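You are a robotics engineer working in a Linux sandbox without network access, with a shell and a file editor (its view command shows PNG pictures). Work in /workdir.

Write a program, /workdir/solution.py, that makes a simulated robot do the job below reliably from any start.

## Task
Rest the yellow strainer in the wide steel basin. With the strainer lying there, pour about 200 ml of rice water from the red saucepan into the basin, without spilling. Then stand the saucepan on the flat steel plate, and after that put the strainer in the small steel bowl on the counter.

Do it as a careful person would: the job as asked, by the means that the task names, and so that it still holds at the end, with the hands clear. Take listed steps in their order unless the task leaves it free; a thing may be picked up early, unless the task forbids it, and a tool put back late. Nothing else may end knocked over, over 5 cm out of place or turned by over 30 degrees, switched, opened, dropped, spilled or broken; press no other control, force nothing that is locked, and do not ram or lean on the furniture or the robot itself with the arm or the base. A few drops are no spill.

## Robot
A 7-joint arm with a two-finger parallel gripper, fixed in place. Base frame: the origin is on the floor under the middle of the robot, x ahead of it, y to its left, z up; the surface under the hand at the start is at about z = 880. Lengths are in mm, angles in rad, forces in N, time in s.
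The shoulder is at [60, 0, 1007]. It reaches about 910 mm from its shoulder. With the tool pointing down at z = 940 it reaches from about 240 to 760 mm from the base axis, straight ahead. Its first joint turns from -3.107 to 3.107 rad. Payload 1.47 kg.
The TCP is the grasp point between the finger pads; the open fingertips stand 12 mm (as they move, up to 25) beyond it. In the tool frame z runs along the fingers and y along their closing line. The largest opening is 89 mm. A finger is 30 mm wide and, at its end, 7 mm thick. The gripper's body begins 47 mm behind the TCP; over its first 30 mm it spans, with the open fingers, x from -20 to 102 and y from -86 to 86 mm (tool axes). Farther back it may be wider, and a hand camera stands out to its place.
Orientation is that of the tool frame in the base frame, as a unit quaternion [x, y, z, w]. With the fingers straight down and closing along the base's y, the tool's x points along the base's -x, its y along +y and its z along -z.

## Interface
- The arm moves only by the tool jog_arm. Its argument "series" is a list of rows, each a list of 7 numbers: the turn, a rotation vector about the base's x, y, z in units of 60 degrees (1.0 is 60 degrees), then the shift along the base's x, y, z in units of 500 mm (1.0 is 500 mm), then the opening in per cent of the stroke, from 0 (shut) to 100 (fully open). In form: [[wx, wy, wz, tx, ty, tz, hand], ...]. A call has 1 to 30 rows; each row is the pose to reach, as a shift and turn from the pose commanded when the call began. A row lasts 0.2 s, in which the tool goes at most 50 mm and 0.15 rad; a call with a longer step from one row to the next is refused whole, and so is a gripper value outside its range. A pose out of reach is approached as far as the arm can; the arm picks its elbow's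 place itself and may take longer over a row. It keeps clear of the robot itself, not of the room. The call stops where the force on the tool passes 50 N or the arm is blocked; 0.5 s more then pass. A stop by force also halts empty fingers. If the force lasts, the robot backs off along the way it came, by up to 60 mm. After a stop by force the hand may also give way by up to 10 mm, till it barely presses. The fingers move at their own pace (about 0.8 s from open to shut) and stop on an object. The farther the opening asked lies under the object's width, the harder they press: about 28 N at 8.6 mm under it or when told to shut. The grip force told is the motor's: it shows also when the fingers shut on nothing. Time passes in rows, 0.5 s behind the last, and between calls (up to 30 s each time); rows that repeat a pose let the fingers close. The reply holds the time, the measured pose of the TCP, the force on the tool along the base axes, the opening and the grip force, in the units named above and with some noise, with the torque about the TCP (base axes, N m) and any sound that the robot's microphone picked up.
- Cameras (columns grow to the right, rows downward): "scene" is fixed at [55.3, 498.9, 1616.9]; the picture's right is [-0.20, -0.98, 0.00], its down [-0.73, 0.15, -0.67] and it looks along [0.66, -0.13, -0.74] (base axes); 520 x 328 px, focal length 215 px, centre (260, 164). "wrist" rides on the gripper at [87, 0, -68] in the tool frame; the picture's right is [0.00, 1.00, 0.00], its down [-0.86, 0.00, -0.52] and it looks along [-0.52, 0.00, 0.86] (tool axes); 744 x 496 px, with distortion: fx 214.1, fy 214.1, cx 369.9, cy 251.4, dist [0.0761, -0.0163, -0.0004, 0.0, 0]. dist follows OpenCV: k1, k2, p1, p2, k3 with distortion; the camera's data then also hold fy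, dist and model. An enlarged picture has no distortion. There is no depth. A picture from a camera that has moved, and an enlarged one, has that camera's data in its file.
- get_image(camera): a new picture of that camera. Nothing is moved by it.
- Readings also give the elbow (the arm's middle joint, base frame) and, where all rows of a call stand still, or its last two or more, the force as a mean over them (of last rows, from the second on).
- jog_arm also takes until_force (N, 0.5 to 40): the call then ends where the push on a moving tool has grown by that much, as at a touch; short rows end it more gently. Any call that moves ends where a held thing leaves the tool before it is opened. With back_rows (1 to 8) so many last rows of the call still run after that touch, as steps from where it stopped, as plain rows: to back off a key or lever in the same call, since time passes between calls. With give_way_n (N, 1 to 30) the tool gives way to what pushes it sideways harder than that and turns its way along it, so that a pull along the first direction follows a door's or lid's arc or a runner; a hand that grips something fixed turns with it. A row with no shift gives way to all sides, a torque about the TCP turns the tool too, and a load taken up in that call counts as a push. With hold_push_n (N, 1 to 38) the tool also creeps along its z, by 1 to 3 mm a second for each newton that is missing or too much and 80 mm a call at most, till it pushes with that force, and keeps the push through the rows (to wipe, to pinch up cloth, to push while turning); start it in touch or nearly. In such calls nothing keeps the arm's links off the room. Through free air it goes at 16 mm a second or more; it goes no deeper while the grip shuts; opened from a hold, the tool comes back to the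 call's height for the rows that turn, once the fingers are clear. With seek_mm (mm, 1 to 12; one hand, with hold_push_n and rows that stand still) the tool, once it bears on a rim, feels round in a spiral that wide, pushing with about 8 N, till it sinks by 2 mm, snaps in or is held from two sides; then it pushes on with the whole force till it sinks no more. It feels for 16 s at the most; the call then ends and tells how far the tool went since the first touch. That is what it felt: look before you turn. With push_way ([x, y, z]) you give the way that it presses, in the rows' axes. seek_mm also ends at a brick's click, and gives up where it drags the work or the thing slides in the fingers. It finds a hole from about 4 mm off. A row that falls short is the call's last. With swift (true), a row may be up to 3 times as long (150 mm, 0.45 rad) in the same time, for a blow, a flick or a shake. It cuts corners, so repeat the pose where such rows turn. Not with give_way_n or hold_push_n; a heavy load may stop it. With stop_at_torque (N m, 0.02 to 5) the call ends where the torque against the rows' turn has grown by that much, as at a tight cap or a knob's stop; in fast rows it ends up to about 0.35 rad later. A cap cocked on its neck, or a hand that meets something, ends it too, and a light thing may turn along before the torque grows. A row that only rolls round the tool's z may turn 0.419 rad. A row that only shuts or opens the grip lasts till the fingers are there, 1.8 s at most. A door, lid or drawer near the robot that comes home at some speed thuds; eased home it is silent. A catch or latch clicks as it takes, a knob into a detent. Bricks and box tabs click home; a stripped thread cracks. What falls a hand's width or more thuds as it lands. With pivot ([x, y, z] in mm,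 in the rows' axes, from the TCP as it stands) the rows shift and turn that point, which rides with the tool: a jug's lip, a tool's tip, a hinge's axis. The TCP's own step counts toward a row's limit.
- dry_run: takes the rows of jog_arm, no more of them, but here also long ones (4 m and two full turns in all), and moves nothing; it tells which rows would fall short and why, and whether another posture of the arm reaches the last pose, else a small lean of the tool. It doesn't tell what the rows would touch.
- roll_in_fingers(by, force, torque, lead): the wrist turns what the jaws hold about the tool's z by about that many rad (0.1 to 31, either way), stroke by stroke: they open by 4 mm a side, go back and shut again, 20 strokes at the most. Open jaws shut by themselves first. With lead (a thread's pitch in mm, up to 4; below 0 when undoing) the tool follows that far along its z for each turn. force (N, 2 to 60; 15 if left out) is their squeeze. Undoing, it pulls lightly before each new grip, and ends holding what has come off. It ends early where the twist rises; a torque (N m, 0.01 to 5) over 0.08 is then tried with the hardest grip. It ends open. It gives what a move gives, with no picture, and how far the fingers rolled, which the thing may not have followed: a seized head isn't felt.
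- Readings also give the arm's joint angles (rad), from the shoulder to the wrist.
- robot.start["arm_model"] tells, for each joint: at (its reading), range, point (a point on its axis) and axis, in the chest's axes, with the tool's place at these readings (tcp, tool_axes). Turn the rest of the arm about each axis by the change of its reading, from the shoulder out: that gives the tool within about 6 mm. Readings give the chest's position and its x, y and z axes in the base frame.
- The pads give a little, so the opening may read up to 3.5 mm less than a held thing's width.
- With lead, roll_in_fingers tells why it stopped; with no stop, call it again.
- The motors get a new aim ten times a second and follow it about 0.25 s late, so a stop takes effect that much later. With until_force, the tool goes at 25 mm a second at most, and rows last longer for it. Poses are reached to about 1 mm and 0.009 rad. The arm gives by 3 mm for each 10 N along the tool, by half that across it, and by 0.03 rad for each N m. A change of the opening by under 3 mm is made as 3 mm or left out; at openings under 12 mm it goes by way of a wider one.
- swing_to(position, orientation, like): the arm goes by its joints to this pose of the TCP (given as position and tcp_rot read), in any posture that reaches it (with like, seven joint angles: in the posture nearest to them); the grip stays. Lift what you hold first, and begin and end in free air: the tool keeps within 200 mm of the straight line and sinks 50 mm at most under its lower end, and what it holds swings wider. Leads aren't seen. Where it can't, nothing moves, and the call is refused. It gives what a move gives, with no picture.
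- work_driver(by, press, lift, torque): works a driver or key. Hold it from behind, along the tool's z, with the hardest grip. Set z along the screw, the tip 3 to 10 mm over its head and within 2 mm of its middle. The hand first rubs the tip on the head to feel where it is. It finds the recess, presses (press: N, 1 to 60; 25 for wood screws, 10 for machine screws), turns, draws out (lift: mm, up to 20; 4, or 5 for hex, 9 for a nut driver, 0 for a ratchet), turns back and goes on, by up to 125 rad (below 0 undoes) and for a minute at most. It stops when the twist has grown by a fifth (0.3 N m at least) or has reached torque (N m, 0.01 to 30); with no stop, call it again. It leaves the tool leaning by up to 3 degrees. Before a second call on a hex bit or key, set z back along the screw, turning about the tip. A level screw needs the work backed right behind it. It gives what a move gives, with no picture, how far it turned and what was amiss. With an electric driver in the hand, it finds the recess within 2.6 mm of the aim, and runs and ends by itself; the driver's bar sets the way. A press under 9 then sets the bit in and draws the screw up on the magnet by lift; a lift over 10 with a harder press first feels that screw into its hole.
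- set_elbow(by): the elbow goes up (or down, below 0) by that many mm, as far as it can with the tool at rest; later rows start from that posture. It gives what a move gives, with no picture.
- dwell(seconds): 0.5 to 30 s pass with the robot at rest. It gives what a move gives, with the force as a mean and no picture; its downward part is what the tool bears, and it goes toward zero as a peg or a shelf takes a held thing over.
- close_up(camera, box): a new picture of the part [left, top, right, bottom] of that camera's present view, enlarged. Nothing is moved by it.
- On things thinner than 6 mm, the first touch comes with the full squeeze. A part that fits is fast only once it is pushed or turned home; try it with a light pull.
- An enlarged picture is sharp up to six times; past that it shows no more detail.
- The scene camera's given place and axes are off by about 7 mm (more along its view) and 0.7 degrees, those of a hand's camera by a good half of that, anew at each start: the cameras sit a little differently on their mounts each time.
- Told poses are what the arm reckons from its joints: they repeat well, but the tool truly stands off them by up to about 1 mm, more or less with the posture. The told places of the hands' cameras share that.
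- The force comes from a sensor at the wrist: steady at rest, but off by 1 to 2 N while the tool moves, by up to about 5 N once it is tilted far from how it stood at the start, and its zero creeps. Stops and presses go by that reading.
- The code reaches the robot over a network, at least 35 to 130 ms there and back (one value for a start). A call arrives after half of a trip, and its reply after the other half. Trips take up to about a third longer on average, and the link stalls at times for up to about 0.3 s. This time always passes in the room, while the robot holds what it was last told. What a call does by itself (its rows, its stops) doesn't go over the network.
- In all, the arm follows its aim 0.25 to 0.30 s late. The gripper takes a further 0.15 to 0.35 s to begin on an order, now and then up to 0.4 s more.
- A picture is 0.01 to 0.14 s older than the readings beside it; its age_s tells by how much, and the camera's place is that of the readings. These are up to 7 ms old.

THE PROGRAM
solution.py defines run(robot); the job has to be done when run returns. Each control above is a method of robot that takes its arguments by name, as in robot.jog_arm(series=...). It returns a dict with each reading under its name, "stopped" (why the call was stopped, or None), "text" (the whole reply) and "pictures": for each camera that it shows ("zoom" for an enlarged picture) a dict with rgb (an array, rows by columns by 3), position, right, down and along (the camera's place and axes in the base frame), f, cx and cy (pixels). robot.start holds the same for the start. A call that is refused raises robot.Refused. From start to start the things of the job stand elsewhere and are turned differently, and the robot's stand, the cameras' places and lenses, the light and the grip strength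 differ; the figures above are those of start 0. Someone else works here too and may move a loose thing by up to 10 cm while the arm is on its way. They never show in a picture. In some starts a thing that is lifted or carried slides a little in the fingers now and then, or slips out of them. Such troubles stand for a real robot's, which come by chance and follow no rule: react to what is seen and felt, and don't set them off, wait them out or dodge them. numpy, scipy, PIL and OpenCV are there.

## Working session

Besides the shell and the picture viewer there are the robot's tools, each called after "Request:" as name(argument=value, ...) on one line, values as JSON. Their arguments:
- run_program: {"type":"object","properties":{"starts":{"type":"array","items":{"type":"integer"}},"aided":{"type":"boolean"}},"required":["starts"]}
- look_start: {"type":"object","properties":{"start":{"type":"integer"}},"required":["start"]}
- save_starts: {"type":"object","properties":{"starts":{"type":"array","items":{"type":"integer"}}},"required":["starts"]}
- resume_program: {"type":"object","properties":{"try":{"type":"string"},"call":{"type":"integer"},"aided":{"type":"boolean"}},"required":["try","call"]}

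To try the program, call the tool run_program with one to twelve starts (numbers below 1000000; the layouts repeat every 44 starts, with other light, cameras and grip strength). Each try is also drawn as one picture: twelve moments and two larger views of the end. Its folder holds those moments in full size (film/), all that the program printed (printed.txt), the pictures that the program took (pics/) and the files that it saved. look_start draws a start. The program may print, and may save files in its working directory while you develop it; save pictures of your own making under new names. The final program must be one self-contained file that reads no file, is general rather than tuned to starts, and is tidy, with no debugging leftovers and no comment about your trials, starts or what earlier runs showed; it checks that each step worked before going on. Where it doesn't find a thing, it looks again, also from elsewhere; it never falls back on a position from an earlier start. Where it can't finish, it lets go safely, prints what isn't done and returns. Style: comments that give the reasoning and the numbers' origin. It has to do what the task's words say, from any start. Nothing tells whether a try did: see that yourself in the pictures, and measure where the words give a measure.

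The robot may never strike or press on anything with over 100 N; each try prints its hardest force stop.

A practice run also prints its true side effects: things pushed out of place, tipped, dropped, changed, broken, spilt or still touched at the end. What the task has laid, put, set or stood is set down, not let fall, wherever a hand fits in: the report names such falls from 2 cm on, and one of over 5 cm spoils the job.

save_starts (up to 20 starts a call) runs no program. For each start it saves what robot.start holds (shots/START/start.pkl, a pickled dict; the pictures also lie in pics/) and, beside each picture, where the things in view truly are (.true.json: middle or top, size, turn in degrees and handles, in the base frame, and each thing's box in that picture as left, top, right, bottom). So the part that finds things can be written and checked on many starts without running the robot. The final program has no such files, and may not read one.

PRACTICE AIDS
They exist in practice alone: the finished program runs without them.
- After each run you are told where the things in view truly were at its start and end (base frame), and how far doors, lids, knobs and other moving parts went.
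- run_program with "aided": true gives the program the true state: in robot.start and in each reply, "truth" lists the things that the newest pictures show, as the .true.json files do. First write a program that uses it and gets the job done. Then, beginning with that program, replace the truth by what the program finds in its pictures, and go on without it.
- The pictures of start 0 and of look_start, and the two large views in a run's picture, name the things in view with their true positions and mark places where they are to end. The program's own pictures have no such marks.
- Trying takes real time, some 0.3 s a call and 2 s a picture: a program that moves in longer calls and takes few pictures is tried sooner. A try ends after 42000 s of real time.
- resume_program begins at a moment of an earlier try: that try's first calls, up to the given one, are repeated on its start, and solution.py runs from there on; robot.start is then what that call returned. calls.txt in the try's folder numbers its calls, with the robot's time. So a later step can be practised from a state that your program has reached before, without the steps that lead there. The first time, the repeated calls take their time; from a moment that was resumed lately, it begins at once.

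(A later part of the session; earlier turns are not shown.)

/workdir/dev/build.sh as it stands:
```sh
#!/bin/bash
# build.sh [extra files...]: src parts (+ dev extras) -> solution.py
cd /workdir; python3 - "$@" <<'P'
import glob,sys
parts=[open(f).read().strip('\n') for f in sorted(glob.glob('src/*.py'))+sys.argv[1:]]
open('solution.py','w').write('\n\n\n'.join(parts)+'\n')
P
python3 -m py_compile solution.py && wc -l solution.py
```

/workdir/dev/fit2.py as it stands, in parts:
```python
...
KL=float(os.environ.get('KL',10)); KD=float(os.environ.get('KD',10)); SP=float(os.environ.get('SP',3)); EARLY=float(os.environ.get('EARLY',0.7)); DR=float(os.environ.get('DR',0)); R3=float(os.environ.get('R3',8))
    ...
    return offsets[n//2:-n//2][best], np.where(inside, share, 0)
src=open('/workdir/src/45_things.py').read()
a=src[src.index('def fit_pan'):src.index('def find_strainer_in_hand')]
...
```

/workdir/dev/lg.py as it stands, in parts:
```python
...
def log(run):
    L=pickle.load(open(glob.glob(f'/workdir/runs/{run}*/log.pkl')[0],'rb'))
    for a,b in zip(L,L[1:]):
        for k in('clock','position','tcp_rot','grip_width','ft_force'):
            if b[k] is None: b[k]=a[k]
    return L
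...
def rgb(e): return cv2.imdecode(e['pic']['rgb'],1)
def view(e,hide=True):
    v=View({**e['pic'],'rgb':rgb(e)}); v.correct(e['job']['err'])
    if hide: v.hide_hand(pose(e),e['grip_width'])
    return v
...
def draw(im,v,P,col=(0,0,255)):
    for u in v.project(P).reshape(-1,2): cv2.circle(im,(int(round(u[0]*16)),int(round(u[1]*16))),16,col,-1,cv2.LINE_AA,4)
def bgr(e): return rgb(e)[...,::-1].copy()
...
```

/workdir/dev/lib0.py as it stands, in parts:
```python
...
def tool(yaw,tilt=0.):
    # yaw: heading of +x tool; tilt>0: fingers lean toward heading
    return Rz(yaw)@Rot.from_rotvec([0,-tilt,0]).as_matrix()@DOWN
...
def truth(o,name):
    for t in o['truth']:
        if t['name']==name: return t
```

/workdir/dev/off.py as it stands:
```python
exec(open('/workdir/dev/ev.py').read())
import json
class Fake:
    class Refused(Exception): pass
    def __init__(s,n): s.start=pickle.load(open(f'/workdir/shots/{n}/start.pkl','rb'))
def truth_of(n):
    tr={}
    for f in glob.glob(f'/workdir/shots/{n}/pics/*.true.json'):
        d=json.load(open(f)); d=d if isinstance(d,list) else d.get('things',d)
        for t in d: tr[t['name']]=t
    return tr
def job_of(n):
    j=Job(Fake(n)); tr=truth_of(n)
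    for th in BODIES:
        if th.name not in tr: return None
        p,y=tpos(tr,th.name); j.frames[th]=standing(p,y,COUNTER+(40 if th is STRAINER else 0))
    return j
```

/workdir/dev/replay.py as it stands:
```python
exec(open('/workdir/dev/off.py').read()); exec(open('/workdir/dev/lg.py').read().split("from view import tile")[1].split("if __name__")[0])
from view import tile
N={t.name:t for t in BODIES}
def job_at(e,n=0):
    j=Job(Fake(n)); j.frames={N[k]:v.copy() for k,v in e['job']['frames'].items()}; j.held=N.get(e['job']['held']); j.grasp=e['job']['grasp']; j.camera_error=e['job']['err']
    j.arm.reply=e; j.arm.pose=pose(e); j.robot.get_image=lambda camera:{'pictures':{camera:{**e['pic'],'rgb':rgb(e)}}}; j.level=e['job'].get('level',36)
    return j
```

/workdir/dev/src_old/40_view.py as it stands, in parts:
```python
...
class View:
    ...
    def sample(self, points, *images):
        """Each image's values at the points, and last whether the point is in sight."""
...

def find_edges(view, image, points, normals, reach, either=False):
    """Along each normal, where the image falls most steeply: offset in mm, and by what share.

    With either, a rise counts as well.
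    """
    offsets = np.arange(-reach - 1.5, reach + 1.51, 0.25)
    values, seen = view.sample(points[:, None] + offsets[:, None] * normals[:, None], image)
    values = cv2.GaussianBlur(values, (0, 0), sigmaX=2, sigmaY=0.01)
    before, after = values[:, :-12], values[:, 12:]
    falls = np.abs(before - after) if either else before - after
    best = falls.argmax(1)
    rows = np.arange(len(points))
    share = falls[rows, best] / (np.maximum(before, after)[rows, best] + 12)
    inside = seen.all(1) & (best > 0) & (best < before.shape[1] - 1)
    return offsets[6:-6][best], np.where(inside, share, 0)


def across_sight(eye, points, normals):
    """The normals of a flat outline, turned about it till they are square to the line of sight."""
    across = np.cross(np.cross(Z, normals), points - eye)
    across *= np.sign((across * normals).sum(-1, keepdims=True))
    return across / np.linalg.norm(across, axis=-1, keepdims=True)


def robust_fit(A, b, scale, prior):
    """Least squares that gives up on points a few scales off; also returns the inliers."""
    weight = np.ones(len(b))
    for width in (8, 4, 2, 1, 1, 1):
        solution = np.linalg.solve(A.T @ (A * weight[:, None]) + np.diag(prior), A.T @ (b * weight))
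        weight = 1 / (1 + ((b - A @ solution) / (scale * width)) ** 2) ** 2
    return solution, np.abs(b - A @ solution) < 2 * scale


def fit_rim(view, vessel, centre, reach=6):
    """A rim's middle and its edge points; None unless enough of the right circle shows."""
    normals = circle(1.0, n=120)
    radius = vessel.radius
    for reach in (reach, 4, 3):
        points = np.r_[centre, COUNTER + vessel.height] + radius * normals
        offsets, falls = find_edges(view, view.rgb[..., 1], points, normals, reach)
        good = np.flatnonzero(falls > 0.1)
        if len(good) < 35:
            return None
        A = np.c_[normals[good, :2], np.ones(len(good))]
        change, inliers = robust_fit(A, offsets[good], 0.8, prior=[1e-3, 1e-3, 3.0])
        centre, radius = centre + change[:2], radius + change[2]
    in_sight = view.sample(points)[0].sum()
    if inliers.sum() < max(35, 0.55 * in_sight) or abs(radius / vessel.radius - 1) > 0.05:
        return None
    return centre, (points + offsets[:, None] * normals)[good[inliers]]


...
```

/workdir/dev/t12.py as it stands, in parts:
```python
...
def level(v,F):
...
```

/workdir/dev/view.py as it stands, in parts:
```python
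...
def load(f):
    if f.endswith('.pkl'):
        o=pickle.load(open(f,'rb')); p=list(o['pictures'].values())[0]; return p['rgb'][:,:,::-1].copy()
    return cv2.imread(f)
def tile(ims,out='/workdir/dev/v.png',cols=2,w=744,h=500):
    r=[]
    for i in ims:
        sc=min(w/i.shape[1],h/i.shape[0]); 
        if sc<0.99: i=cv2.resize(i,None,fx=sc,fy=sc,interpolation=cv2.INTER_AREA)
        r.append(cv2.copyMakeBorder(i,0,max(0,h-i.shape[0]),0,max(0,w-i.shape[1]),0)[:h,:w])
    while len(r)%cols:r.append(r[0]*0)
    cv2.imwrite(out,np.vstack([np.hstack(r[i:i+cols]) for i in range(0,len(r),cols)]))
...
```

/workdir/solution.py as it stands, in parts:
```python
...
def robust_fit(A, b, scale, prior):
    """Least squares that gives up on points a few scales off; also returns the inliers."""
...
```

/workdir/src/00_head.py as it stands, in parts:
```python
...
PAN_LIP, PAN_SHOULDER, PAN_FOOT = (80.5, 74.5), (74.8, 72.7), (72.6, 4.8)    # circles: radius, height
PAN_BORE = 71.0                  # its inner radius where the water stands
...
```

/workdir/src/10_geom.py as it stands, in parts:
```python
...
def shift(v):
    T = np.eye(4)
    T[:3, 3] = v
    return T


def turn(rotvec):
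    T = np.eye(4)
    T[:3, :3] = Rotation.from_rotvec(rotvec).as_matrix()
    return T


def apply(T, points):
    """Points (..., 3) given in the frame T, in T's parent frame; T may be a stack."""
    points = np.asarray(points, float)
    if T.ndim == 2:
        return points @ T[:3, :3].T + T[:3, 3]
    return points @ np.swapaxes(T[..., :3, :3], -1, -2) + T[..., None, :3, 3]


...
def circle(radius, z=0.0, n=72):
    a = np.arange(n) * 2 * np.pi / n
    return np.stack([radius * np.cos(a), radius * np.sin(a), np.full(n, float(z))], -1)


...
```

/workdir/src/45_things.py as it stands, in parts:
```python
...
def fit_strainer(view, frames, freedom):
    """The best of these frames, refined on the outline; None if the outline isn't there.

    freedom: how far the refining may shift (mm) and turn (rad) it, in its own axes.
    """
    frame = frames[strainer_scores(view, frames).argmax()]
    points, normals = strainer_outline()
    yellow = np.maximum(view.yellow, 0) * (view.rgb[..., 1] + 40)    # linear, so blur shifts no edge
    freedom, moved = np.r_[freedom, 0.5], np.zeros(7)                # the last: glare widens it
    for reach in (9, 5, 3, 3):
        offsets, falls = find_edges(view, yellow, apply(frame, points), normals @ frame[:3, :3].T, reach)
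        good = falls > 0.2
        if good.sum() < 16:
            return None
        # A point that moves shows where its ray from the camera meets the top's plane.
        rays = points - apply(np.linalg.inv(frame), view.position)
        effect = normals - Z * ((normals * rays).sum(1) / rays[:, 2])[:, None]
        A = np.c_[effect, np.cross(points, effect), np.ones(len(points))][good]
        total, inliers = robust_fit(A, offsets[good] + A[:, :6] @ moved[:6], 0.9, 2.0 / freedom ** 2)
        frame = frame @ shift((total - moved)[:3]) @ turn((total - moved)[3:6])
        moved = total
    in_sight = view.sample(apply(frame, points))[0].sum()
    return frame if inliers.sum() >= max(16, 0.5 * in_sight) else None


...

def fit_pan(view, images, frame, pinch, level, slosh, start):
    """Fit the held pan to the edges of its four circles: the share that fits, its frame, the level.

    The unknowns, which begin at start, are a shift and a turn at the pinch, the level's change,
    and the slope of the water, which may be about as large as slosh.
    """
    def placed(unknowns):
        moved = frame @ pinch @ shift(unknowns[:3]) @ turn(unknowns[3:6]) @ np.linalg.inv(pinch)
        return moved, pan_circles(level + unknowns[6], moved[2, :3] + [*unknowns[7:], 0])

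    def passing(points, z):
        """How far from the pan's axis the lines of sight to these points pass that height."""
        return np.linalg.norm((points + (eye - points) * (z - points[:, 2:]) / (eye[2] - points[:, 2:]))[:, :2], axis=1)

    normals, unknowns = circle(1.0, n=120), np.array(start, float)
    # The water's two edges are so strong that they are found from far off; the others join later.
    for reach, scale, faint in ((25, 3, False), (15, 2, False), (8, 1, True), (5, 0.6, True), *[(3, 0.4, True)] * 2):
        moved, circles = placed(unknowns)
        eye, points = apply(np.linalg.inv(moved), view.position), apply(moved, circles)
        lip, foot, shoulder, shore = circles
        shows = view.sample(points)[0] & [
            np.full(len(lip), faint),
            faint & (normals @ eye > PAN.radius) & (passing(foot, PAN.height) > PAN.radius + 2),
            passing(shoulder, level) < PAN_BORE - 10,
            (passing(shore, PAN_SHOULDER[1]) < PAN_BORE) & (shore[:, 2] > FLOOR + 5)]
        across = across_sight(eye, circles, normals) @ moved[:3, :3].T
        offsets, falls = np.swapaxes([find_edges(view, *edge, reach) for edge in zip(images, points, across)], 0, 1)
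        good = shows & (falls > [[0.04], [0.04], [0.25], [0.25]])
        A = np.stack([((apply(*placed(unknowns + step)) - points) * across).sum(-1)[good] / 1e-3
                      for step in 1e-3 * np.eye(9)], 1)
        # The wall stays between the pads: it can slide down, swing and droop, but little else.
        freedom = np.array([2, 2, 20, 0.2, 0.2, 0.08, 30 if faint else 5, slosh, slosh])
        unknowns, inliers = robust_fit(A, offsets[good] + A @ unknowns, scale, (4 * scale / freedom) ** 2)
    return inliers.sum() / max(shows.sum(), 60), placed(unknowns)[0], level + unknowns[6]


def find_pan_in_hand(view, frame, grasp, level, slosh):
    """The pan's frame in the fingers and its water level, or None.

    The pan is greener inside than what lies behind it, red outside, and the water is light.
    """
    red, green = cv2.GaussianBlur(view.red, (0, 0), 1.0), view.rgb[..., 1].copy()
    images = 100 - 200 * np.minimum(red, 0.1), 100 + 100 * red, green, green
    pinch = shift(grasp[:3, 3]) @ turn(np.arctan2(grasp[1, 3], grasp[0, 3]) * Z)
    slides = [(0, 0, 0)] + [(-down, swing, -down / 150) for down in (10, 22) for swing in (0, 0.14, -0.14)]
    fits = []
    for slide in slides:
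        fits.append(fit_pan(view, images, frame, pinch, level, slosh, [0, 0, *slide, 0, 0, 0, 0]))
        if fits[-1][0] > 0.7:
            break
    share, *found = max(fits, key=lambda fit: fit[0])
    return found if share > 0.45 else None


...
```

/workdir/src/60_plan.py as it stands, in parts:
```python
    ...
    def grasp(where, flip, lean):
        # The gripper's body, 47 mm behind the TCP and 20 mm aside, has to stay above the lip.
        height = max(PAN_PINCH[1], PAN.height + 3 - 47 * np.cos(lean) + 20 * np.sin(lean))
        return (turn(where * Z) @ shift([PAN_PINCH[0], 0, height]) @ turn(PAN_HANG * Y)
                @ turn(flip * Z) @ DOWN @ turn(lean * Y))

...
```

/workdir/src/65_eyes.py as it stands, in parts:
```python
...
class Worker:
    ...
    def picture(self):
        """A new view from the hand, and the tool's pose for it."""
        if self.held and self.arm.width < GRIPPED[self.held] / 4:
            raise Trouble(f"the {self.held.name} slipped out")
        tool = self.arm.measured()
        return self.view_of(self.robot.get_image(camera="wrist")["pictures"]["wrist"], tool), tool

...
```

```bash
cd /workdir; cat >> dev/fit2.py <<'E'
TP=float(os.environ.get('TP',0)); HOLD=float(os.environ.get('HOLD',0.05)); R4=float(os.environ.get('R4',5))
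def pan_circles(level, up):
    normals = circle(1.0, n=120)
    z=level - PAN_BORE * (normals @ up)[:, None] / up[2]
    shore = PAN_BORE+TP*(z-33), z
    return np.stack([radius * normals + z * Z for radius, z in (PAN_LIP, PAN_FOOT, PAN_SHOULDER, shore)])
a=a[:a.index('def find_pan_in_hand')].replace('slosh, start):','slosh, start, held):').replace("30 if faint else 5, slosh, slosh])","30 if faint or held else 5, slosh, slosh])\n        if held and not faint: freedom[:6]*=HOLD")
exec(a)
FITS=[]
def find_pan_in_hand(view, frame, grasp, level, slosh):
    red, green = cv2.GaussianBlur(view.red, (0, 0), 1.0), view.rgb[..., 1].copy()
    images = [100 - 200 * np.minimum(red, 0.1),KL*view.light,-KD*view.light], [100 + 100 * red], [green], [green]
    pinch = shift(grasp[:3, 3]) @ turn(np.arctan2(grasp[1, 3], grasp[0, 3]) * Z)
    slides = [((0, 0, 0),1),((0, 0, 0),0)] + [((-down, swing, -down / 150),0) for down in (10, 22) for swing in (0, 0.14, -0.14)]
    if DR: slides+=[((0,s,d),1) for s in (0,.1,-.1) for d in (0,DR,-DR)][1:]
    fits = []
    for slide,held in slides:
        fits.append(fit_pan(view, images, frame, pinch, level, slosh, [0, 0, *slide, 0, 0, 0, 0],held))
        if fits[-1][0] > EARLY:
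            break
    FITS.append(fits)
    share, *found = max(fits, key=lambda fit: fit[0])
    return found if share > 0.45 else None
E
for o in "KL=0 KD=0" "KL=20 KD=10 SP=1.5" "KL=20 KD=10 SP=1.5 EARLY=0.95 DR=0.05" "KL=10 KD=5 SP=1.5 EARLY=0.95 DR=0.05" "KL=10 KD=5 SP=1.5 EARLY=0.95 DR=0.05 TP=0.055" "KL=0 KD=0 SP=1.5 EARLY=0.95 DR=0.05"; do (echo $o $(env $o python3 dev/t17.py dev/fit2.py | tail -1)) & [ $(jobs -r | wc -l) -ge 2 ] && wait -n; done; wait;  KL=10 KD=5 SP=1.5 EARLY=0.95 DR=0.05 python3 dev/t17.py dev/fit2.py
```

```text
KL=20 KD=10 SP=1.5 173 bad 24 mean [1.32 0.59] s/pic 0.07435700796932154
KL=0 KD=0 173 bad 32 mean [1.59 0.66] s/pic 0.12596027148252278
KL=20 KD=10 SP=1.5 EARLY=0.95 DR=0.05 173 bad 22 mean [1.3 0.57] s/pic 0.6037682756523176
KL=10 KD=5 SP=1.5 EARLY=0.95 DR=0.05 173 bad 17 mean [1.32 0.51] s/pic 0.6130512780536806
KL=10 KD=5 SP=1.5 EARLY=0.95 DR=0.05 TP=0.055 173 bad 19 mean [1.34 0.58] s/pic 0.5995515371333657
KL=0 KD=0 SP=1.5 EARLY=0.95 DR=0.05 173 bad 39 mean [1.74 0.61] s/pic 0.6196159296642149
022_start0 -0/-1 -1/1 -1/-0 -1/1 -0/0 -0/0 -0/0 -0/0 -0/1 -1/1 -1/1 -1/-1 -1/-0
022_start1 0/-0 -1/0 -0/-0 -1/-0 -1/-0 -2/0 -1/0 -1/0 -1/1 -1/1 -1/0 -0/1 -1/-1 -1/0 -1/0 -1/-1 -1/0 -2/-0 -1/0 -1/0 128:-3/1 134:9/7 -2/-0 142:-3/-0 144:-4/-1 146:-3/-1
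022_start6 0/-0 -0/0 0/0 -1/-0 -0/-0 -0/1 -0/1 0/0 0/-0 -0/-0 2/-0 89:3/-1 1/-1 1/-0 2/-1 2/-1 1/-1
022_start7 -1/0 -1/0 -0/-0 -1/1 -0/0 -0/-0 -1/0 -1/-0 -1/0 -1/0 -1/0 -0/-1
024_start1 1/0 1/0 1/1 1/1[35.6] 1/0[24.7] 1/-0[23.7] 1/0 1/1
024_start12 -1/-0 -1/-0 -2/1 -1/-0[35.5] -2/0[24.1] -1/0[23.2] -1/0 -2/1
024_start20 0/1 -1/-1 -0/-0 0/0[35.3] 0/1[23.9] 0/-0 -0/-0
024_start22 -2/-0 -1/0 -2/1 -1/1[35.3] -1/0[23.8] 76:-3/-1 -0/-0
024_start24 -1/-0 -2/1 -1/1 0/-0[35.9] -1/0[24.3] -1/0[23.6] -1/1 -2/1
024_start27 -0/-0 0/-0 -1/-1 -1/-1 -0/-0[35.8] -0/0[25.6] 0/0[23.3] -0/-0 -1/-1 -0/-1 0/-0
024_start31 -0/-0 -1/0 -0/1 0/-0[35.3] 0/1[23.8] -0/0[23.2] -0/0 0/-1
024_start4 49:4/1 54:7/1 57:3/-0 2/-0[34.1] 2/-0[20.4] 1/-0[21.3] 0/1 0/-1
024_start5 50:-21/6 55:-5/-2 58:-8/2 -0/-1 83:-6/2 -1/-1 91:-9/1 -1/-0 -0/-0 -1/-0 -0/0[35.4] -2/-1[27.3] -2/-1[23.0] -2/-0[21.8]
024_start6 -0/0 0/0 0/-1 1/-0[35.6] 1/0[24.2] 1/-0[23.9] 1/0 0/-1 1/0
024_start8 -1/0 58:-3/-0 -1/0 -0/-1[35.6] -1/0[24.8] -1/0[23.4] -0/0 91:-5/-0
024_start9 -1/-0 -1/0 -2/-1 -2/-0 0/1[37.2] -1/0[29.1] -1/0[26.2] -1/-1 -1/-0
173 bad 17 mean [1.32 0.51] s/pic 0.5924931344269329
```

```bash
cd /workdir; cat > dev/t18.py <<'E'
exec(open('/workdir/dev/replay.py').read())
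if sys.argv[1].endswith('.py'): exec(open(sys.argv.pop(1)).read())
ims=[]
for s in sys.argv[1:]:
    r,i=s.split(':'); L=pickle.load(open(f'/workdir/runs/{r}/log.pkl','rb')); i=int(i); e=L[i]; j=job_at(e); v,tool=j.picture()
    k=i
    for k in range(i,0,-1):
        if 'pic' in L[k]:
            if L[k]['job']['held']!='saucepan': break
            G=L[k]['job']['grasp']
    f=find_pan_in_hand(v,tool@np.linalg.inv(G),G,j.level,0.01 if 'gauge' in e['stack'] else 0.15); t=truth(e)['saucepan']
    if 'FITS' in globals(): print(s,[f"{q[0]:.2f}:{((np.array(t['centre'])-apply(q[1],[76,0,42]))@q[1][:3,:3])[2]:.0f}/{q[2]:.0f}" for q in FITS[-1]])
    im=(255*(bgr(e)/255)**.7).astype(np.uint8); draw(im,v,apply(f[0],pan_circles(f[1],f[0][2,:3]))[[0,2,3]][:,::2]); ims.append(im)
tile(ims)
E
KL=10 KD=5 SP=1.5 EARLY=0.95 DR=0.05 python3 dev/t18.py dev/fit2.py 024_start4:49 024_start4:54 024_start5:50 024_start5:58
```

```text
024_start4:49 ['0.85:4/35', '0.85:4/35', '0.83:4/35', '0.85:4/35', '0.83:4/35', '0.85:4/35', '0.84:4/35', '0.83:4/35', '0.85:4/35', '0.83:4/35', '0.85:4/35', '0.84:4/35', '0.85:4/35', '0.85:4/35', '0.83:4/35', '0.84:4/35']
024_start4:54 ['0.84:7/38', '0.82:6/38', '0.82:6/38', '0.82:6/38', '0.82:6/38', '0.82:6/38', '0.82:7/38', '0.82:7/38', '0.83:7/38', '0.83:7/38', '0.84:6/38', '0.83:7/38', '0.84:7/38', '0.83:7/38', '0.83:7/38', '0.83:7/38']
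024_start5:50 ['0.72:-21/26', '0.70:-18/27', '0.70:-19/27', '0.69:-16/28', '0.67:-18/28', '0.69:-19/27', '0.70:-17/28', '0.71:-16/28', '0.72:-21/26', '0.70:-19/27', '0.72:-20/27', '0.72:-19/27', '0.71:-19/26', '0.71:-20/26', '0.72:-19/27', '0.71:-20/26']
024_start5:58 ['0.74:-7/33', '0.75:-8/33', '0.75:-6/33', '0.75:-7/33', '0.75:-7/33', '0.75:-7/33', '0.75:-7/33', '0.75:-7/33', '0.75:-7/33', '0.74:-7/33', '0.75:-7/33', '0.75:-6/34', '0.74:-7/33', '0.74:-7/33', '0.75:-7/33', '0.74:-7/33']
```

View /workdir/dev/v.png

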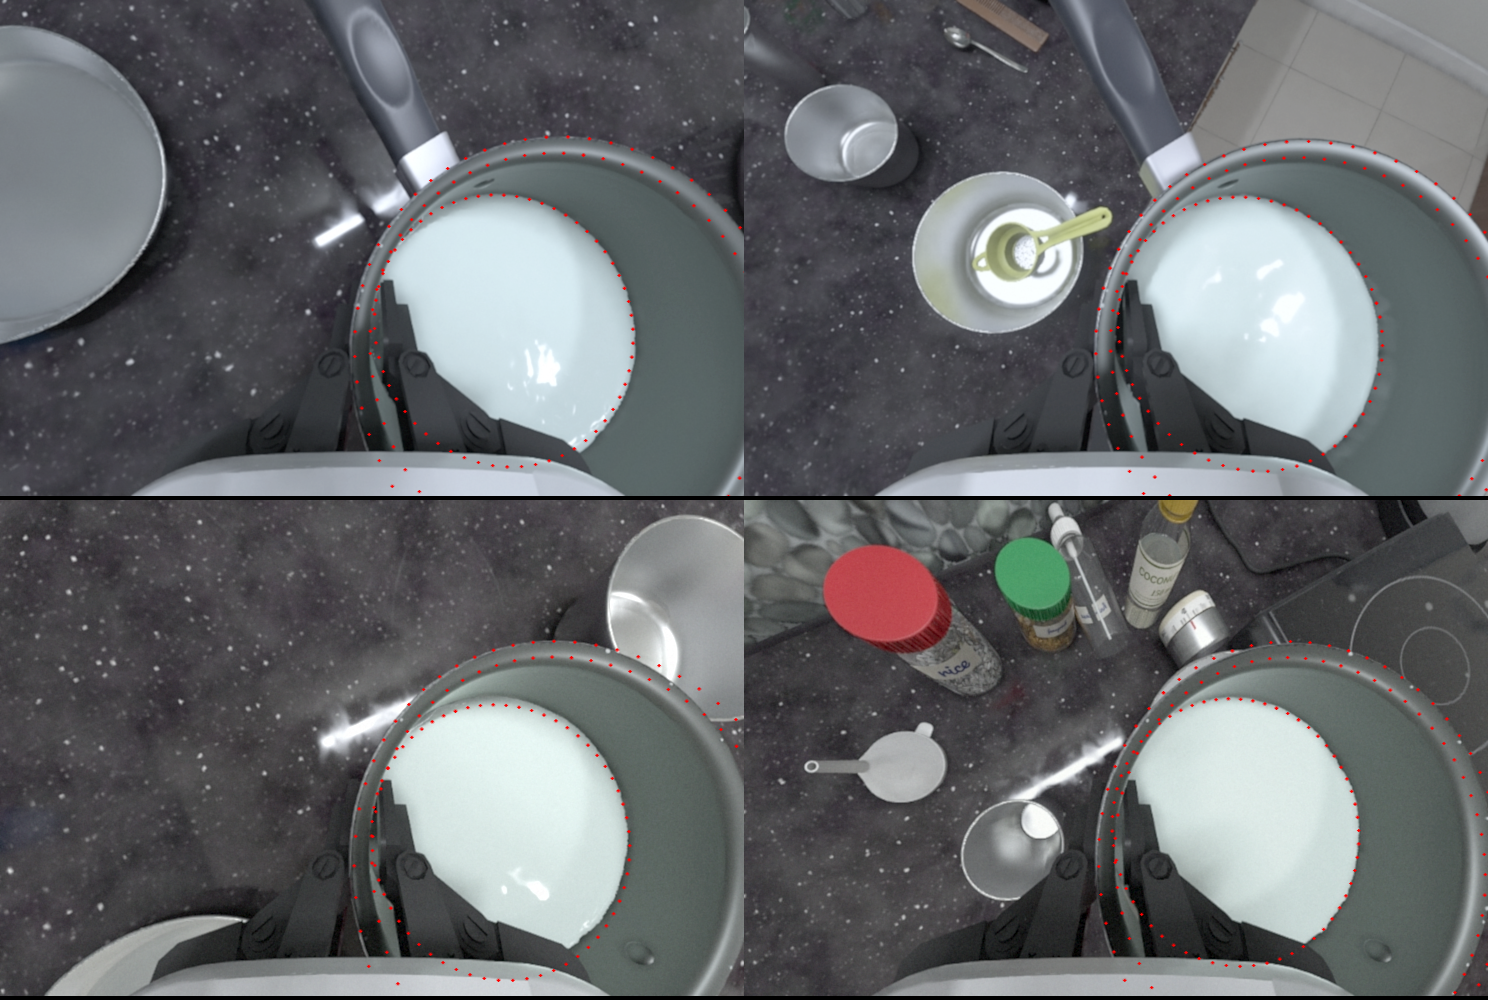

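```bash
cd /workdir; cat >> dev/fit2.py <<'E'
FR=eval(os.environ.get('FR','[2,2,20,.2,.2,.08]')); WS=eval(os.environ.get('WS','(8,4,2,1,1,1)')); 
def robust2(A,b,scale,prior,solution):
    for width in WS:
        weight = 1 / (1 + ((b - A @ solution) / (scale * width)) ** 2) ** 2
        solution = np.linalg.solve(A.T @ (A * weight[:, None]) + np.diag(prior), A.T @ (b * weight))
    return solution, np.abs(b - A @ solution) < 2 * scale
a=a.replace('[2, 2, 20, 0.2, 0.2, 0.08,','[*FR,').replace('robust_fit(A, offsets[good] + A @ unknowns, scale, (4 * scale / freedom) ** 2)','robust2(A, offsets[good] + A @ unknowns, scale, (4 * scale / freedom) ** 2,unknowns)')
exec(a)
E
export KL=10 KD=5 SP=1.5 EARLY=0.8; for o in "WS=(99,8,4,2,1,1)" "WS=(4,2,1,1)" "WS=(2,1,1)" "WS=(4,2,1,1) FR=[1,1,6,.1,.04,.02]" "WS=(99,8,4,2,1,1) FR=[1,1,6,.1,.04,.02]" "WS=(4,2,1,1) FR=[.6,.6,3,.05,.02,.01]" "WS=(99,8,4,2,1,1) FR=[.6,.6,3,.05,.02,.01]" "WS=(4,2,1,1) FR=[1,1,6,.1,.04,.02] HOLD=1"; do (echo $o $(env $o python3 dev/t17.py dev/fit2.py | tail -1)) & [ $(jobs -r | wc -l) -ge 2 ] && wait -n; done; wait
```

```text
WS=(99,8,4,2,1,1) 173 bad 20 mean [1.38 0.54] s/pic 0.1474754741426148
WS=(4,2,1,1) 173 bad 17 mean [1.19 0.45] s/pic 0.14812846404279587
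WS=(2,1,1) 173 bad 21 mean [1.23 0.48] s/pic 0.13750142720393363
WS=(4,2,1,1) FR=[1,1,6,.1,.04,.02] 173 bad 30 mean [2.46 0.87] s/pic 0.14095678770473238
WS=(99,8,4,2,1,1) FR=[1,1,6,.1,.04,.02] 173 bad 28 mean [2.34 0.81] s/pic 0.14230330004168384
WS=(4,2,1,1) FR=[.6,.6,3,.05,.02,.01] 173 bad 77 mean [4.55 2.39] s/pic 0.19179490673748745
WS=(99,8,4,2,1,1) FR=[.6,.6,3,.05,.02,.01] 173 bad 62 mean [5.24 2.14] s/pic 0.16596123662298126
WS=(4,2,1,1) FR=[1,1,6,.1,.04,.02] HOLD=1 173 bad 32 mean [2.51 0.89] s/pic 0.1443150153738915
```

```bash
cd /workdir; dev/build.sh dev/hook.py; export KL=10 KD=5 SP=1.5 EARLY=0.8; WS="(4,2,1,1)" python3 dev/t17.py dev/fit2.py;  WS="(4,2,1,1)" FR="[1,1,6,.1,.04,.02]" python3 dev/t17.py dev/fit2.py | tail -7
```

```text
1699 solution.py
022_start0 -0/-1 -1/1 -1/-0 -1/1 -0/0 -0/0 -0/0 -0/0 -1/1 -1/1 -1/1 -2/-1 -1/-0
022_start1 1/-0 -1/0 -0/-1 -1/-0 -1/-0 -2/0 -1/0 -1/-0 -1/0 -1/1 -1/0 -0/1 -1/-0 -1/0 -1/0 -1/-1 -1/0 -2/-0 -2/-0 -2/0 128:-3/1 134:none 140:-3/-0 142:-4/-1 144:-4/-1 146:-4/-1
022_start6 0/-0 -0/0 -2/-0 -0/-0 -0/-0 -1/1 -0/1 0/0 -0/0 -0/-0 1/-0 2/-0 95:3/0 1/-0 111:4/0 2/-1 1/-1
022_start7 -1/0 -2/0 -0/-0 -1/1 -0/0 -0/-0 -1/0 -1/0 -1/0 -1/0 -1/0 -0/-1
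024_start1 1/0 1/0 1/1 0/0[35.6] 1/0[24.6] 1/-0[23.7] 0/0 1/1
024_start12 -1/-0 -1/-0 -2/1 -1/-0[35.6] -2/0[24.2] -1/0[23.2] -1/0 -2/1
024_start20 -0/1 -1/-1 -0/-0 -0/0[35.4] -1/-0[24.3] 1/0 -0/-0
024_start22 -2/-0 -2/0 -2/1 -2/1[35.2] -1/0[23.8] 76:-3/-1 -0/-1
024_start24 -1/-0 -2/1 -1/1 0/-0[35.9] -1/0[24.3] -1/0[23.4] -0/1 87:-3/1
024_start27 -0/-0 0/-1 -1/-1 -1/-1 -0/-0[35.8] -0/0[25.6] 0/0[23.2] -0/-0 -1/-1 -0/-1 0/-0
024_start31 -0/-0 -1/1 -0/1 0/-0[35.5] 0/1[23.8] -0/0[23.2] -0/0 0/-1
024_start4 49:3/1 54:7/0 57:3/-1 2/-0[34.2] 2/-0[20.3] 1/-0[21.3] 0/0 0/-1
024_start5 50:-6/1 -2/-1 58:-4/0 -0/-1 -2/1 -1/-1 -0/-1 0/-1 -0/-0 -1/-0 -0/0[35.4] -2/-1[27.2] -2/-1[22.9] -2/-0[21.7]
024_start6 -0/0 0/0 -0/-1 1/-0[35.7] 1/-0[24.3] 1/-1[23.8] 1/0 0/-1 1/0
024_start8 -1/0 58:-3/0 -1/0 -0/-1[35.7] -1/0[24.8] -1/-0[23.5] -0/0 91:-4/-0
024_start9 -1/-0 -1/0 -2/-1 -2/-0 -1/-0[35.8] -1/0[29.1] -1/0[26.2] -2/-1 -1/-0
173 bad 17 mean [1.19 0.45] s/pic 0.13915425918005794
024_start31 2/-1 -0/0 -0/0 0/-0[35.6] 0/1[23.9] -0/0[23.2] -0/0 0/-0
024_start4 -2/1 1/1 1/-0 2/0[33.4] 2/0[19.7] 2/-1[20.1] 81:2/2 86:2/-2
024_start5 50:-9/1 55:-3/-1 58:-3/-0 -0/-1 83:-4/1 88:-1/-2 0/-0 0/-0 -0/-0 -0/-0 -0/-0[35.5] -2/-1[26.6] -1/1[22.1] 125:-4/0[20.6]
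024_start6 -1/-0 -0/0 -0/-1 0/-0[35.4] 1/-0[24.2] 1/-1[23.9] 1/1 -0/-1 1/-0
024_start8 -1/0 -1/-0 -1/0 -1/-0[35.6] -0/-0[25.0] -1/-0[23.5] -0/0 91:-3/-0
024_start9 -1/-0 -1/0 -2/-1 -2/-0 -1/-0[35.9] -1/-0[29.1] -1/0[26.2] -2/-1 -2/0
173 bad 30 mean [2.46 0.87] s/pic 0.14468036497259415
```

```bash
cd /workdir; cat dev/ed.py
python3 - <<'E'
import re
def sub(f,a,b):
    s=open(f).read(); assert s.count(a)==1,(f,a,s.count(a)); open(f,'w').write(s.replace(a,b))
f='src/40_view.py'; s=open(f).read()
a=s[s.index('def find_edges'):s.index('def across_sight')]
sub(f,a,'''def find_edges(view, images, points, normals, reach, span=3.0):
    """Along each normal, where the images together fall most over the span.

    Returns the offsets in mm, and the falls as shares of the first image's value.
    """
    offsets, n = np.arange(-reach - span / 2, reach + span / 2 + 0.01, 0.25), round(span / 0.25)
    *values, seen = view.sample(points[:, None] + offsets[:, None] * normals[:, None], *images)
    values = np.array([cv2.GaussianBlur(value, (0, 0), sigmaX=2, sigmaY=0.01) for value in values])
    before, after = values[..., :-n], values[..., n:]
    falls = np.maximum(before - after, 0).sum(0)
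    best = falls.argmax(1)
    rows = np.arange(len(points))
    share = falls[rows, best] / (np.maximum(before, after)[0, rows, best] + 12)
    inside = seen.all(1) & (best > 0) & (best < falls.shape[1] - 1)
    return offsets[best] + span / 2, np.where(inside, share, 0)


''')
a=s[s.index('def robust_fit'):s.index('def fit_rim')]
sub(f,a,'''def robust_fit(A, b, scale, prior, guess=None):
    """Least squares that gives up on points a few scales off; also returns the inliers.

    Without a guess to judge the points by, the first rounds trust nearly all of them.
    """
    misses, widths = (0 * b, (8, 8, 4, 2, 1, 1)) if guess is None else (b - A @ guess, (4, 2, 1, 1))
    for width in widths:
        weight = 1 / (1 + (misses / (scale * width)) ** 2) ** 2
        solution = np.linalg.solve(A.T @ (A * weight[:, None]) + np.diag(prior), A.T @ (b * weight))
        misses = b - A @ solution
    return solution, np.abs(misses) < 2 * scale


''')
sub(f,'find_edges(view, view.rgb[..., 1], points','find_edges(view, [view.rgb[..., 1]], points')
f='src/45_things.py'
sub(f,'find_edges(view, yellow, apply','find_edges(view, [yellow], apply')
sub(f,'''def fit_pan(view, images, frame, pinch, level, slosh, start):
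    """Fit the held pan to the edges of its four circles: the share that fits, its frame, the level.

    The unknowns, which begin at start, are a shift and a turn at the pinch, the level's change,
    and the slope of the water, which may be about as large as slosh.
    """''','''def fit_pan(view, images, frame, pinch, level, slosh, slide):
    """Fit the held pan to the edges of its four circles: the share that fits, its frame, the level.

    The unknowns are a shift and a turn at the pinch, the level's change, and the slope of the
    water, which may be about as large as slosh. The fit begins at a slide (rise, swing, droop),
    or, if that is None, with the pan as it was and only the water changed.
    """''')
sub(f,'normals, unknowns = circle(1.0, n=120), np.array(start, float)','normals, unknowns = circle(1.0, n=120), np.r_[0.0, 0, slide or (0, 0, 0), 0, 0, 0, 0]')
sub(f,'''        offsets, falls = np.swapaxes([find_edges(view, *edge, reach) for edge in zip(images, points, across)], 0, 1)
''','''        # The lip's edge is sharper than the glints beside it.
        offsets, falls = np.swapaxes([find_edges(view, *edge, reach, span)
                                      for *edge, span in zip(images, points, across, (1.5, 3, 3, 3))], 0, 1)
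''')
sub(f,'''        freedom = np.array([2, 2, 20, 0.2, 0.2, 0.08, 30 if faint else 5, slosh, slosh])
        unknowns, inliers = robust_fit(A, offsets[good] + A @ unknowns, scale, (4 * scale / freedom) ** 2)''','''        freedom = np.array([2, 2, 20, 0.2, 0.2, 0.08, 30, slosh, slosh])
        if not faint:                                    # the water alone can't tell a slide from a new level
            freedom[:7] *= [1] * 6 + [1 / 6] if slide else [0.05] * 6 + [1]
        unknowns, inliers = robust_fit(A, offsets[good] + A @ unknowns, scale, (4 * scale / freedom) ** 2, unknowns)''')
sub(f,'''    The pan is greener inside than what lies behind it, red outside, and the water is light.''','''    The lip is greener, and mostly lighter, than what lies behind it; the wall is red, the water light.''')
sub(f,'''    images = 100 - 200 * np.minimum(red, 0.1), 100 + 100 * red, green, green
''','''    images = [100 - 200 * np.minimum(red, 0.1), 10 * view.light, -5 * view.light], [100 + 100 * red], [green], [green]
''')
sub(f,'slides = [(0, 0, 0)] + [','slides = [None, (0, 0, 0)] + [')
sub(f,'slosh, [0, 0, *slide, 0, 0, 0, 0]))\n        if fits[-1][0] > 0.7:','slosh, slide))\n        if fits[-1][0] > 0.8:')
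E
python3 dev/t17.py | tail -1; python3 dev/lg.py 024_start27 70 120 | grep -v jog;  python3 dev/lg.py 024_start27 176 300
cat > dev/t19.py <<'E'
exec(open('/workdir/dev/replay.py').read())
L=pickle.load(open(f'/workdir/runs/{sys.argv[1]}/log.pkl','rb'))
tile([(255*(bgr(L[int(i)])/255)**.8).astype(np.uint8) for i in sys.argv[2:]])
E
```

```text
def sub(f,*pairs):
    s=open(f).read()
    for a,b in pairs:
        assert s.count(a)==1,(f,a,s.count(a)); s=s.replace(a,b)
    open(f,'w').write(s)
def cut(f,a,b,new):
    s=open(f).read(); i=s.index(a); j=s.index(b,i) if b else len(s); open(f,'w').write(s[:i]+new+s[j:])
173 bad 17 mean [1.19 0.45] s/pic 0.1265933210450101
39 75 dwe  ['rest', 'release'] [446 204 980] 48.0 [-0.2, 0.22, -0.04] 
42 79 get 11 ['picture', 'glance'] [ 467  317 1199] 48.0 [0.3, 0.4, 0.2] 
45 83 get 12 ['picture', 'glance'] [ 357  478 1183] 33.1 [0.0, 0.5, -0.3] 
47 85 get 13 ['picture', 'glance'] [ 452  469 1193] 33.1 [0.1, 0.8, -0.2] 
49 87 get 14 ['picture', 'glance'] [ 308  559 1193] 33.1 [0.1, 0.0, -0.4] 
51 89 get 15 ['picture', 'glance'] [ 263  456 1173] 33.1 [-0.3, 0.9, -0.7] 
52 91 dwe  ['rest', 'recover'] [ 263  456 1173] 33.1 [-0.08, 0.79, -0.8] 
57 95 get 16 ['picture', 'glance'] [ 357  477 1182] 33.1 [0.1, 0.7, -0.5] 
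59 97 get 17 ['picture', 'glance'] [ 453  469 1194] 33.1 [0.1, 0.2, 0.1] 
61 99 get 18 ['picture', 'glance'] [ 308  559 1193] 33.1 [0.0, 0.2, -0.3] 
63 102 get 19 ['picture', 'glance'] [ 262  456 1173] 33.1 [-0.1, 0.4, -1.0] 
68 111 get 20 ['picture', 'glance'] [344 608 981] 33.1 [0.7, 0.6, -0.3] 
71 117 dwe  ['rest', 'take'] [377 617 931] 7.6 [-0.97, -0.59, -0.68] 
73 119 get 21 ['picture', 'glance'] [377 617 956] 8.4 [0.1, 0.8, -8.5] 
100 178 jog  ['move', 'pour'] [ 384  415 1044] 8.4 [0.1, 0.6, -6.4] 
101 179 jog  ['go', 'go'] [ 383  416 1063] 8.4 [0.3, 0.6, -6.7] 
102 180 jog  ['go', 'go'] [ 386  418 1063] 8.4 [0.1, 0.5, -6.7] 
103 184 jog  ['go', 'go'] [ 180  516 1134] 8.4 [0.2, 0.8, -6.8] 
104 187 jog  ['go', 'go'] [ 205  626 1134] 8.4 [0.2, 0.9, -6.6] 
105 187 get 32 ['picture', 'glance'] [ 205  626 1134] 8.4 [0.2, 0.9, -6.6] 
106 190 jog  ['go', 'go'] [ 180  515 1135] 7.9 [0.2, 0.9, -6.6] 
107 196 jog  ['go', 'go'] [ 147  522 1065] 7.9 [-0.1, -0.3, -6.1] 
108 200 jog  ['go', 'go'] [ 180  726 1064] 7.9 [0.3, -0.8, -6.4] 
109 202 jog  ['go', 'go'] [188 774 977] 7.6 [-0.4, -0.7, -6.1] 
110 202 get 33 ['picture', 'glance'] [188 774 977] 7.6 [-0.4, -0.7, -6.1] 
111 204 dwe  ['rest', 'recover'] [188 774 977] 7.6 [-0.31, -0.37, -6.21] 
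112 206 jog  ['go', 'go'] [ 180  726 1075] 7.6 [-0.2, -0.2, -6.6] 
113 210 jog  ['go', 'go'] [ 134  443 1074] 7.6 [-0.2, -0.4, -6.4] 
114 217 jog  ['go', 'go'] [ 206  425 1134] 7.6 [0.2, 0.8, -6.4] 
115 221 jog  ['go', 'go'] [ 269  608 1135] 7.6 [0.2, 0.3, -6.6] 
116 221 get 34 ['picture', 'glance'] [ 269  608 1135] 7.6 [0.2, 0.3, -6.6] 
117 222 dwe  ['rest', 'recover'] [ 269  608 1135] 7.6 [0.21, 0.34, -6.36] 
118 225 jog  ['go', 'go'] [ 355  572 1067] 7.6 [0.1, 0.6, -6.2] 
119 227 jog  ['go', 'go'] [378 617 977] 7.9 [0.0, 0.0, -6.1] 
120 227 get 35 ['picture', 'glance'] [378 617 977] 7.9 [0.0, 0.0, -6.1] 
121 230 jog  ['feel', 'set_down'] [378 617 949] 7.9 [0.3, 0.1, -5.8] 
122 233 jog  ['feel', 'set_down'] [378 617 938] 7.9 [-0.2, 0.2, -5.1] stopped in row 11: the force o
123 235 jog  ['grip', 'release'] [376 614 938] 32.9 [0.38, 0.13, -1.13] 
124 236 dwe  ['rest', 'release'] [376 614 938] 32.9 [0.3, 0.01, 0.12] 
125 237 jog  ['move', 'release'] [371 616 970] 32.9 [0.5, 0.0, 0.0] 
126 239 dwe  ['rest', 'recover'] [371 616 970] 32.9 [0.37, 0.04, -0.08] 
127 240 jog  ['grip', 'recover'] [371 616 970] 32.9 [0.37, 0.03, -0.09] 
128 241 jog  ['move', 'recover'] [371 616 970] 32.9 [0.39, 0.04, -0.11] 
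129 242 jog  ['grip', 'take'] [371 616 970] 32.9 [0.38, 0.02, -0.11] 
130 244 dwe  ['rest', 'recover'] [371 616 970] 32.9 [0.37, 0.03, -0.13] 
131 244 jog  ['grip', 'recover'] [371 616 970] 32.9 [0.35, -0.01, -0.12] 
132 246 jog  ['move', 'recover'] [371 616 970] 32.9 [0.34, 0.03, -0.12] 
133 247 dwe  ['rest', 'recover'] [371 616 970] 32.9 [0.35, 0.03, -0.12] 
134 248 jog  ['grip', 'recover'] [371 616 970] 32.9 [0.38, 0.01, -0.09] 
135 249 jog  ['move', 'recover'] [371 616 970] 32.9 [0.35, 0.0, -0.11] 
136 255 swi  ['swing', 'unfold'] [ 245  367 1298] 32.9 [0.2, 0.6, -0.8] 
137 256 jog  ['survey', 'attempt'] [ 227  375 1316] 32.9 [-0.3, 0.2, -0.6] 
138 256 get 36 ['picture', 'glance'] [ 227  375 1316] 32.9 [-0.3, 0.2, -0.6] 
139 258 jog  ['survey', 'attempt'] [ 421  197 1316] 32.9 [0.4, 0.8, -0.8] 
140 258 get 37 ['picture', 'glance'] [ 421  197 1316] 32.9 [0.4, 0.8, -0.8] 
141 261 jog  ['survey', 'attempt'] [ 466  -61 1316] 32.9 [0.4, 0.7, -0.4] 
142 261 get 38 ['picture', 'glance'] [ 466  -61 1316] 32.9 [0.4, 0.7, -0.4] 
143 264 jog  ['survey', 'attempt'] [ 346 -295 1316] 32.9 [0.6, -0.2, -0.1] 
144 264 get 39 ['picture', 'glance'] [ 346 -295 1316] 32.9 [0.6, -0.2, -0.1] 
145 266 jog  ['grip', 'take'] [ 346 -294 1315] 32.9 [0.81, -0.15, 0.07] 
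146 268 jog  ['go', 'go'] [ 325 -272 1316] 32.9 [0.7, -0.2, 0.4] 
147 273 jog  ['go', 'go'] [ 260  323 1191] 32.9 [0.0, 0.5, -0.3] 
148 275 jog  ['go', 'go'] [ 383  522 1191] 32.9 [-0.1, 0.3, -0.1] 
149 275 get 40 ['picture', 'glance'] [ 383  522 1191] 32.9 [-0.1, 0.3, -0.1] 
150 277 jog  ['go', 'go'] [ 290  521 1181] 32.9 [0.4, 0.6, -0.5] 
151 277 get 41 ['picture', 'glance'] [ 290  521 1181] 32.9 [0.4, 0.6, -0.5] 
152 282 jog  ['go', 'go'] [ 338  495 1038] 32.9 [0.7, 0.5, -0.2] 
153 283 jog  ['go', 'go'] [338 495 980] 32.9 [0.7, 0.5, 1.8] 
154 283 get 42 ['picture', 'glance'] [338 495 980] 32.9 [0.7, 0.5, 1.8] 
155 284 jog  ['feel', 'take'] [339 495 980] 32.9 [1.1, -0.2, 0.8] stopped in row 3: the force on
156 285 jog  ['move', 'take'] [338 494 980] 32.9 [0.8, 0.2, 0.1] 
157 287 dwe  ['rest', 'recover'] [338 494 980] 32.9 [0.54, 0.38, 0.82] 
158 288 jog  ['grip', 'recover'] [338 494 980] 32.9 [0.47, 0.42, 1.01] 
159 289 jog  ['move', 'recover'] [ 338  494 1038] 32.9 [0.7, 0.6, -0.1] 
160 291 dwe  ['rest', 'recover'] [ 338  494 1038] 32.9 [0.62, 0.45, -0.18] 
161 292 jog  ['grip', 'recover'] [ 338  494 1038] 32.9 [0.65, 0.45, -0.16] 
162 293 jog  ['move', 'recover'] [ 338  494 1038] 32.9 [0.62, 0.43, -0.16] 
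```

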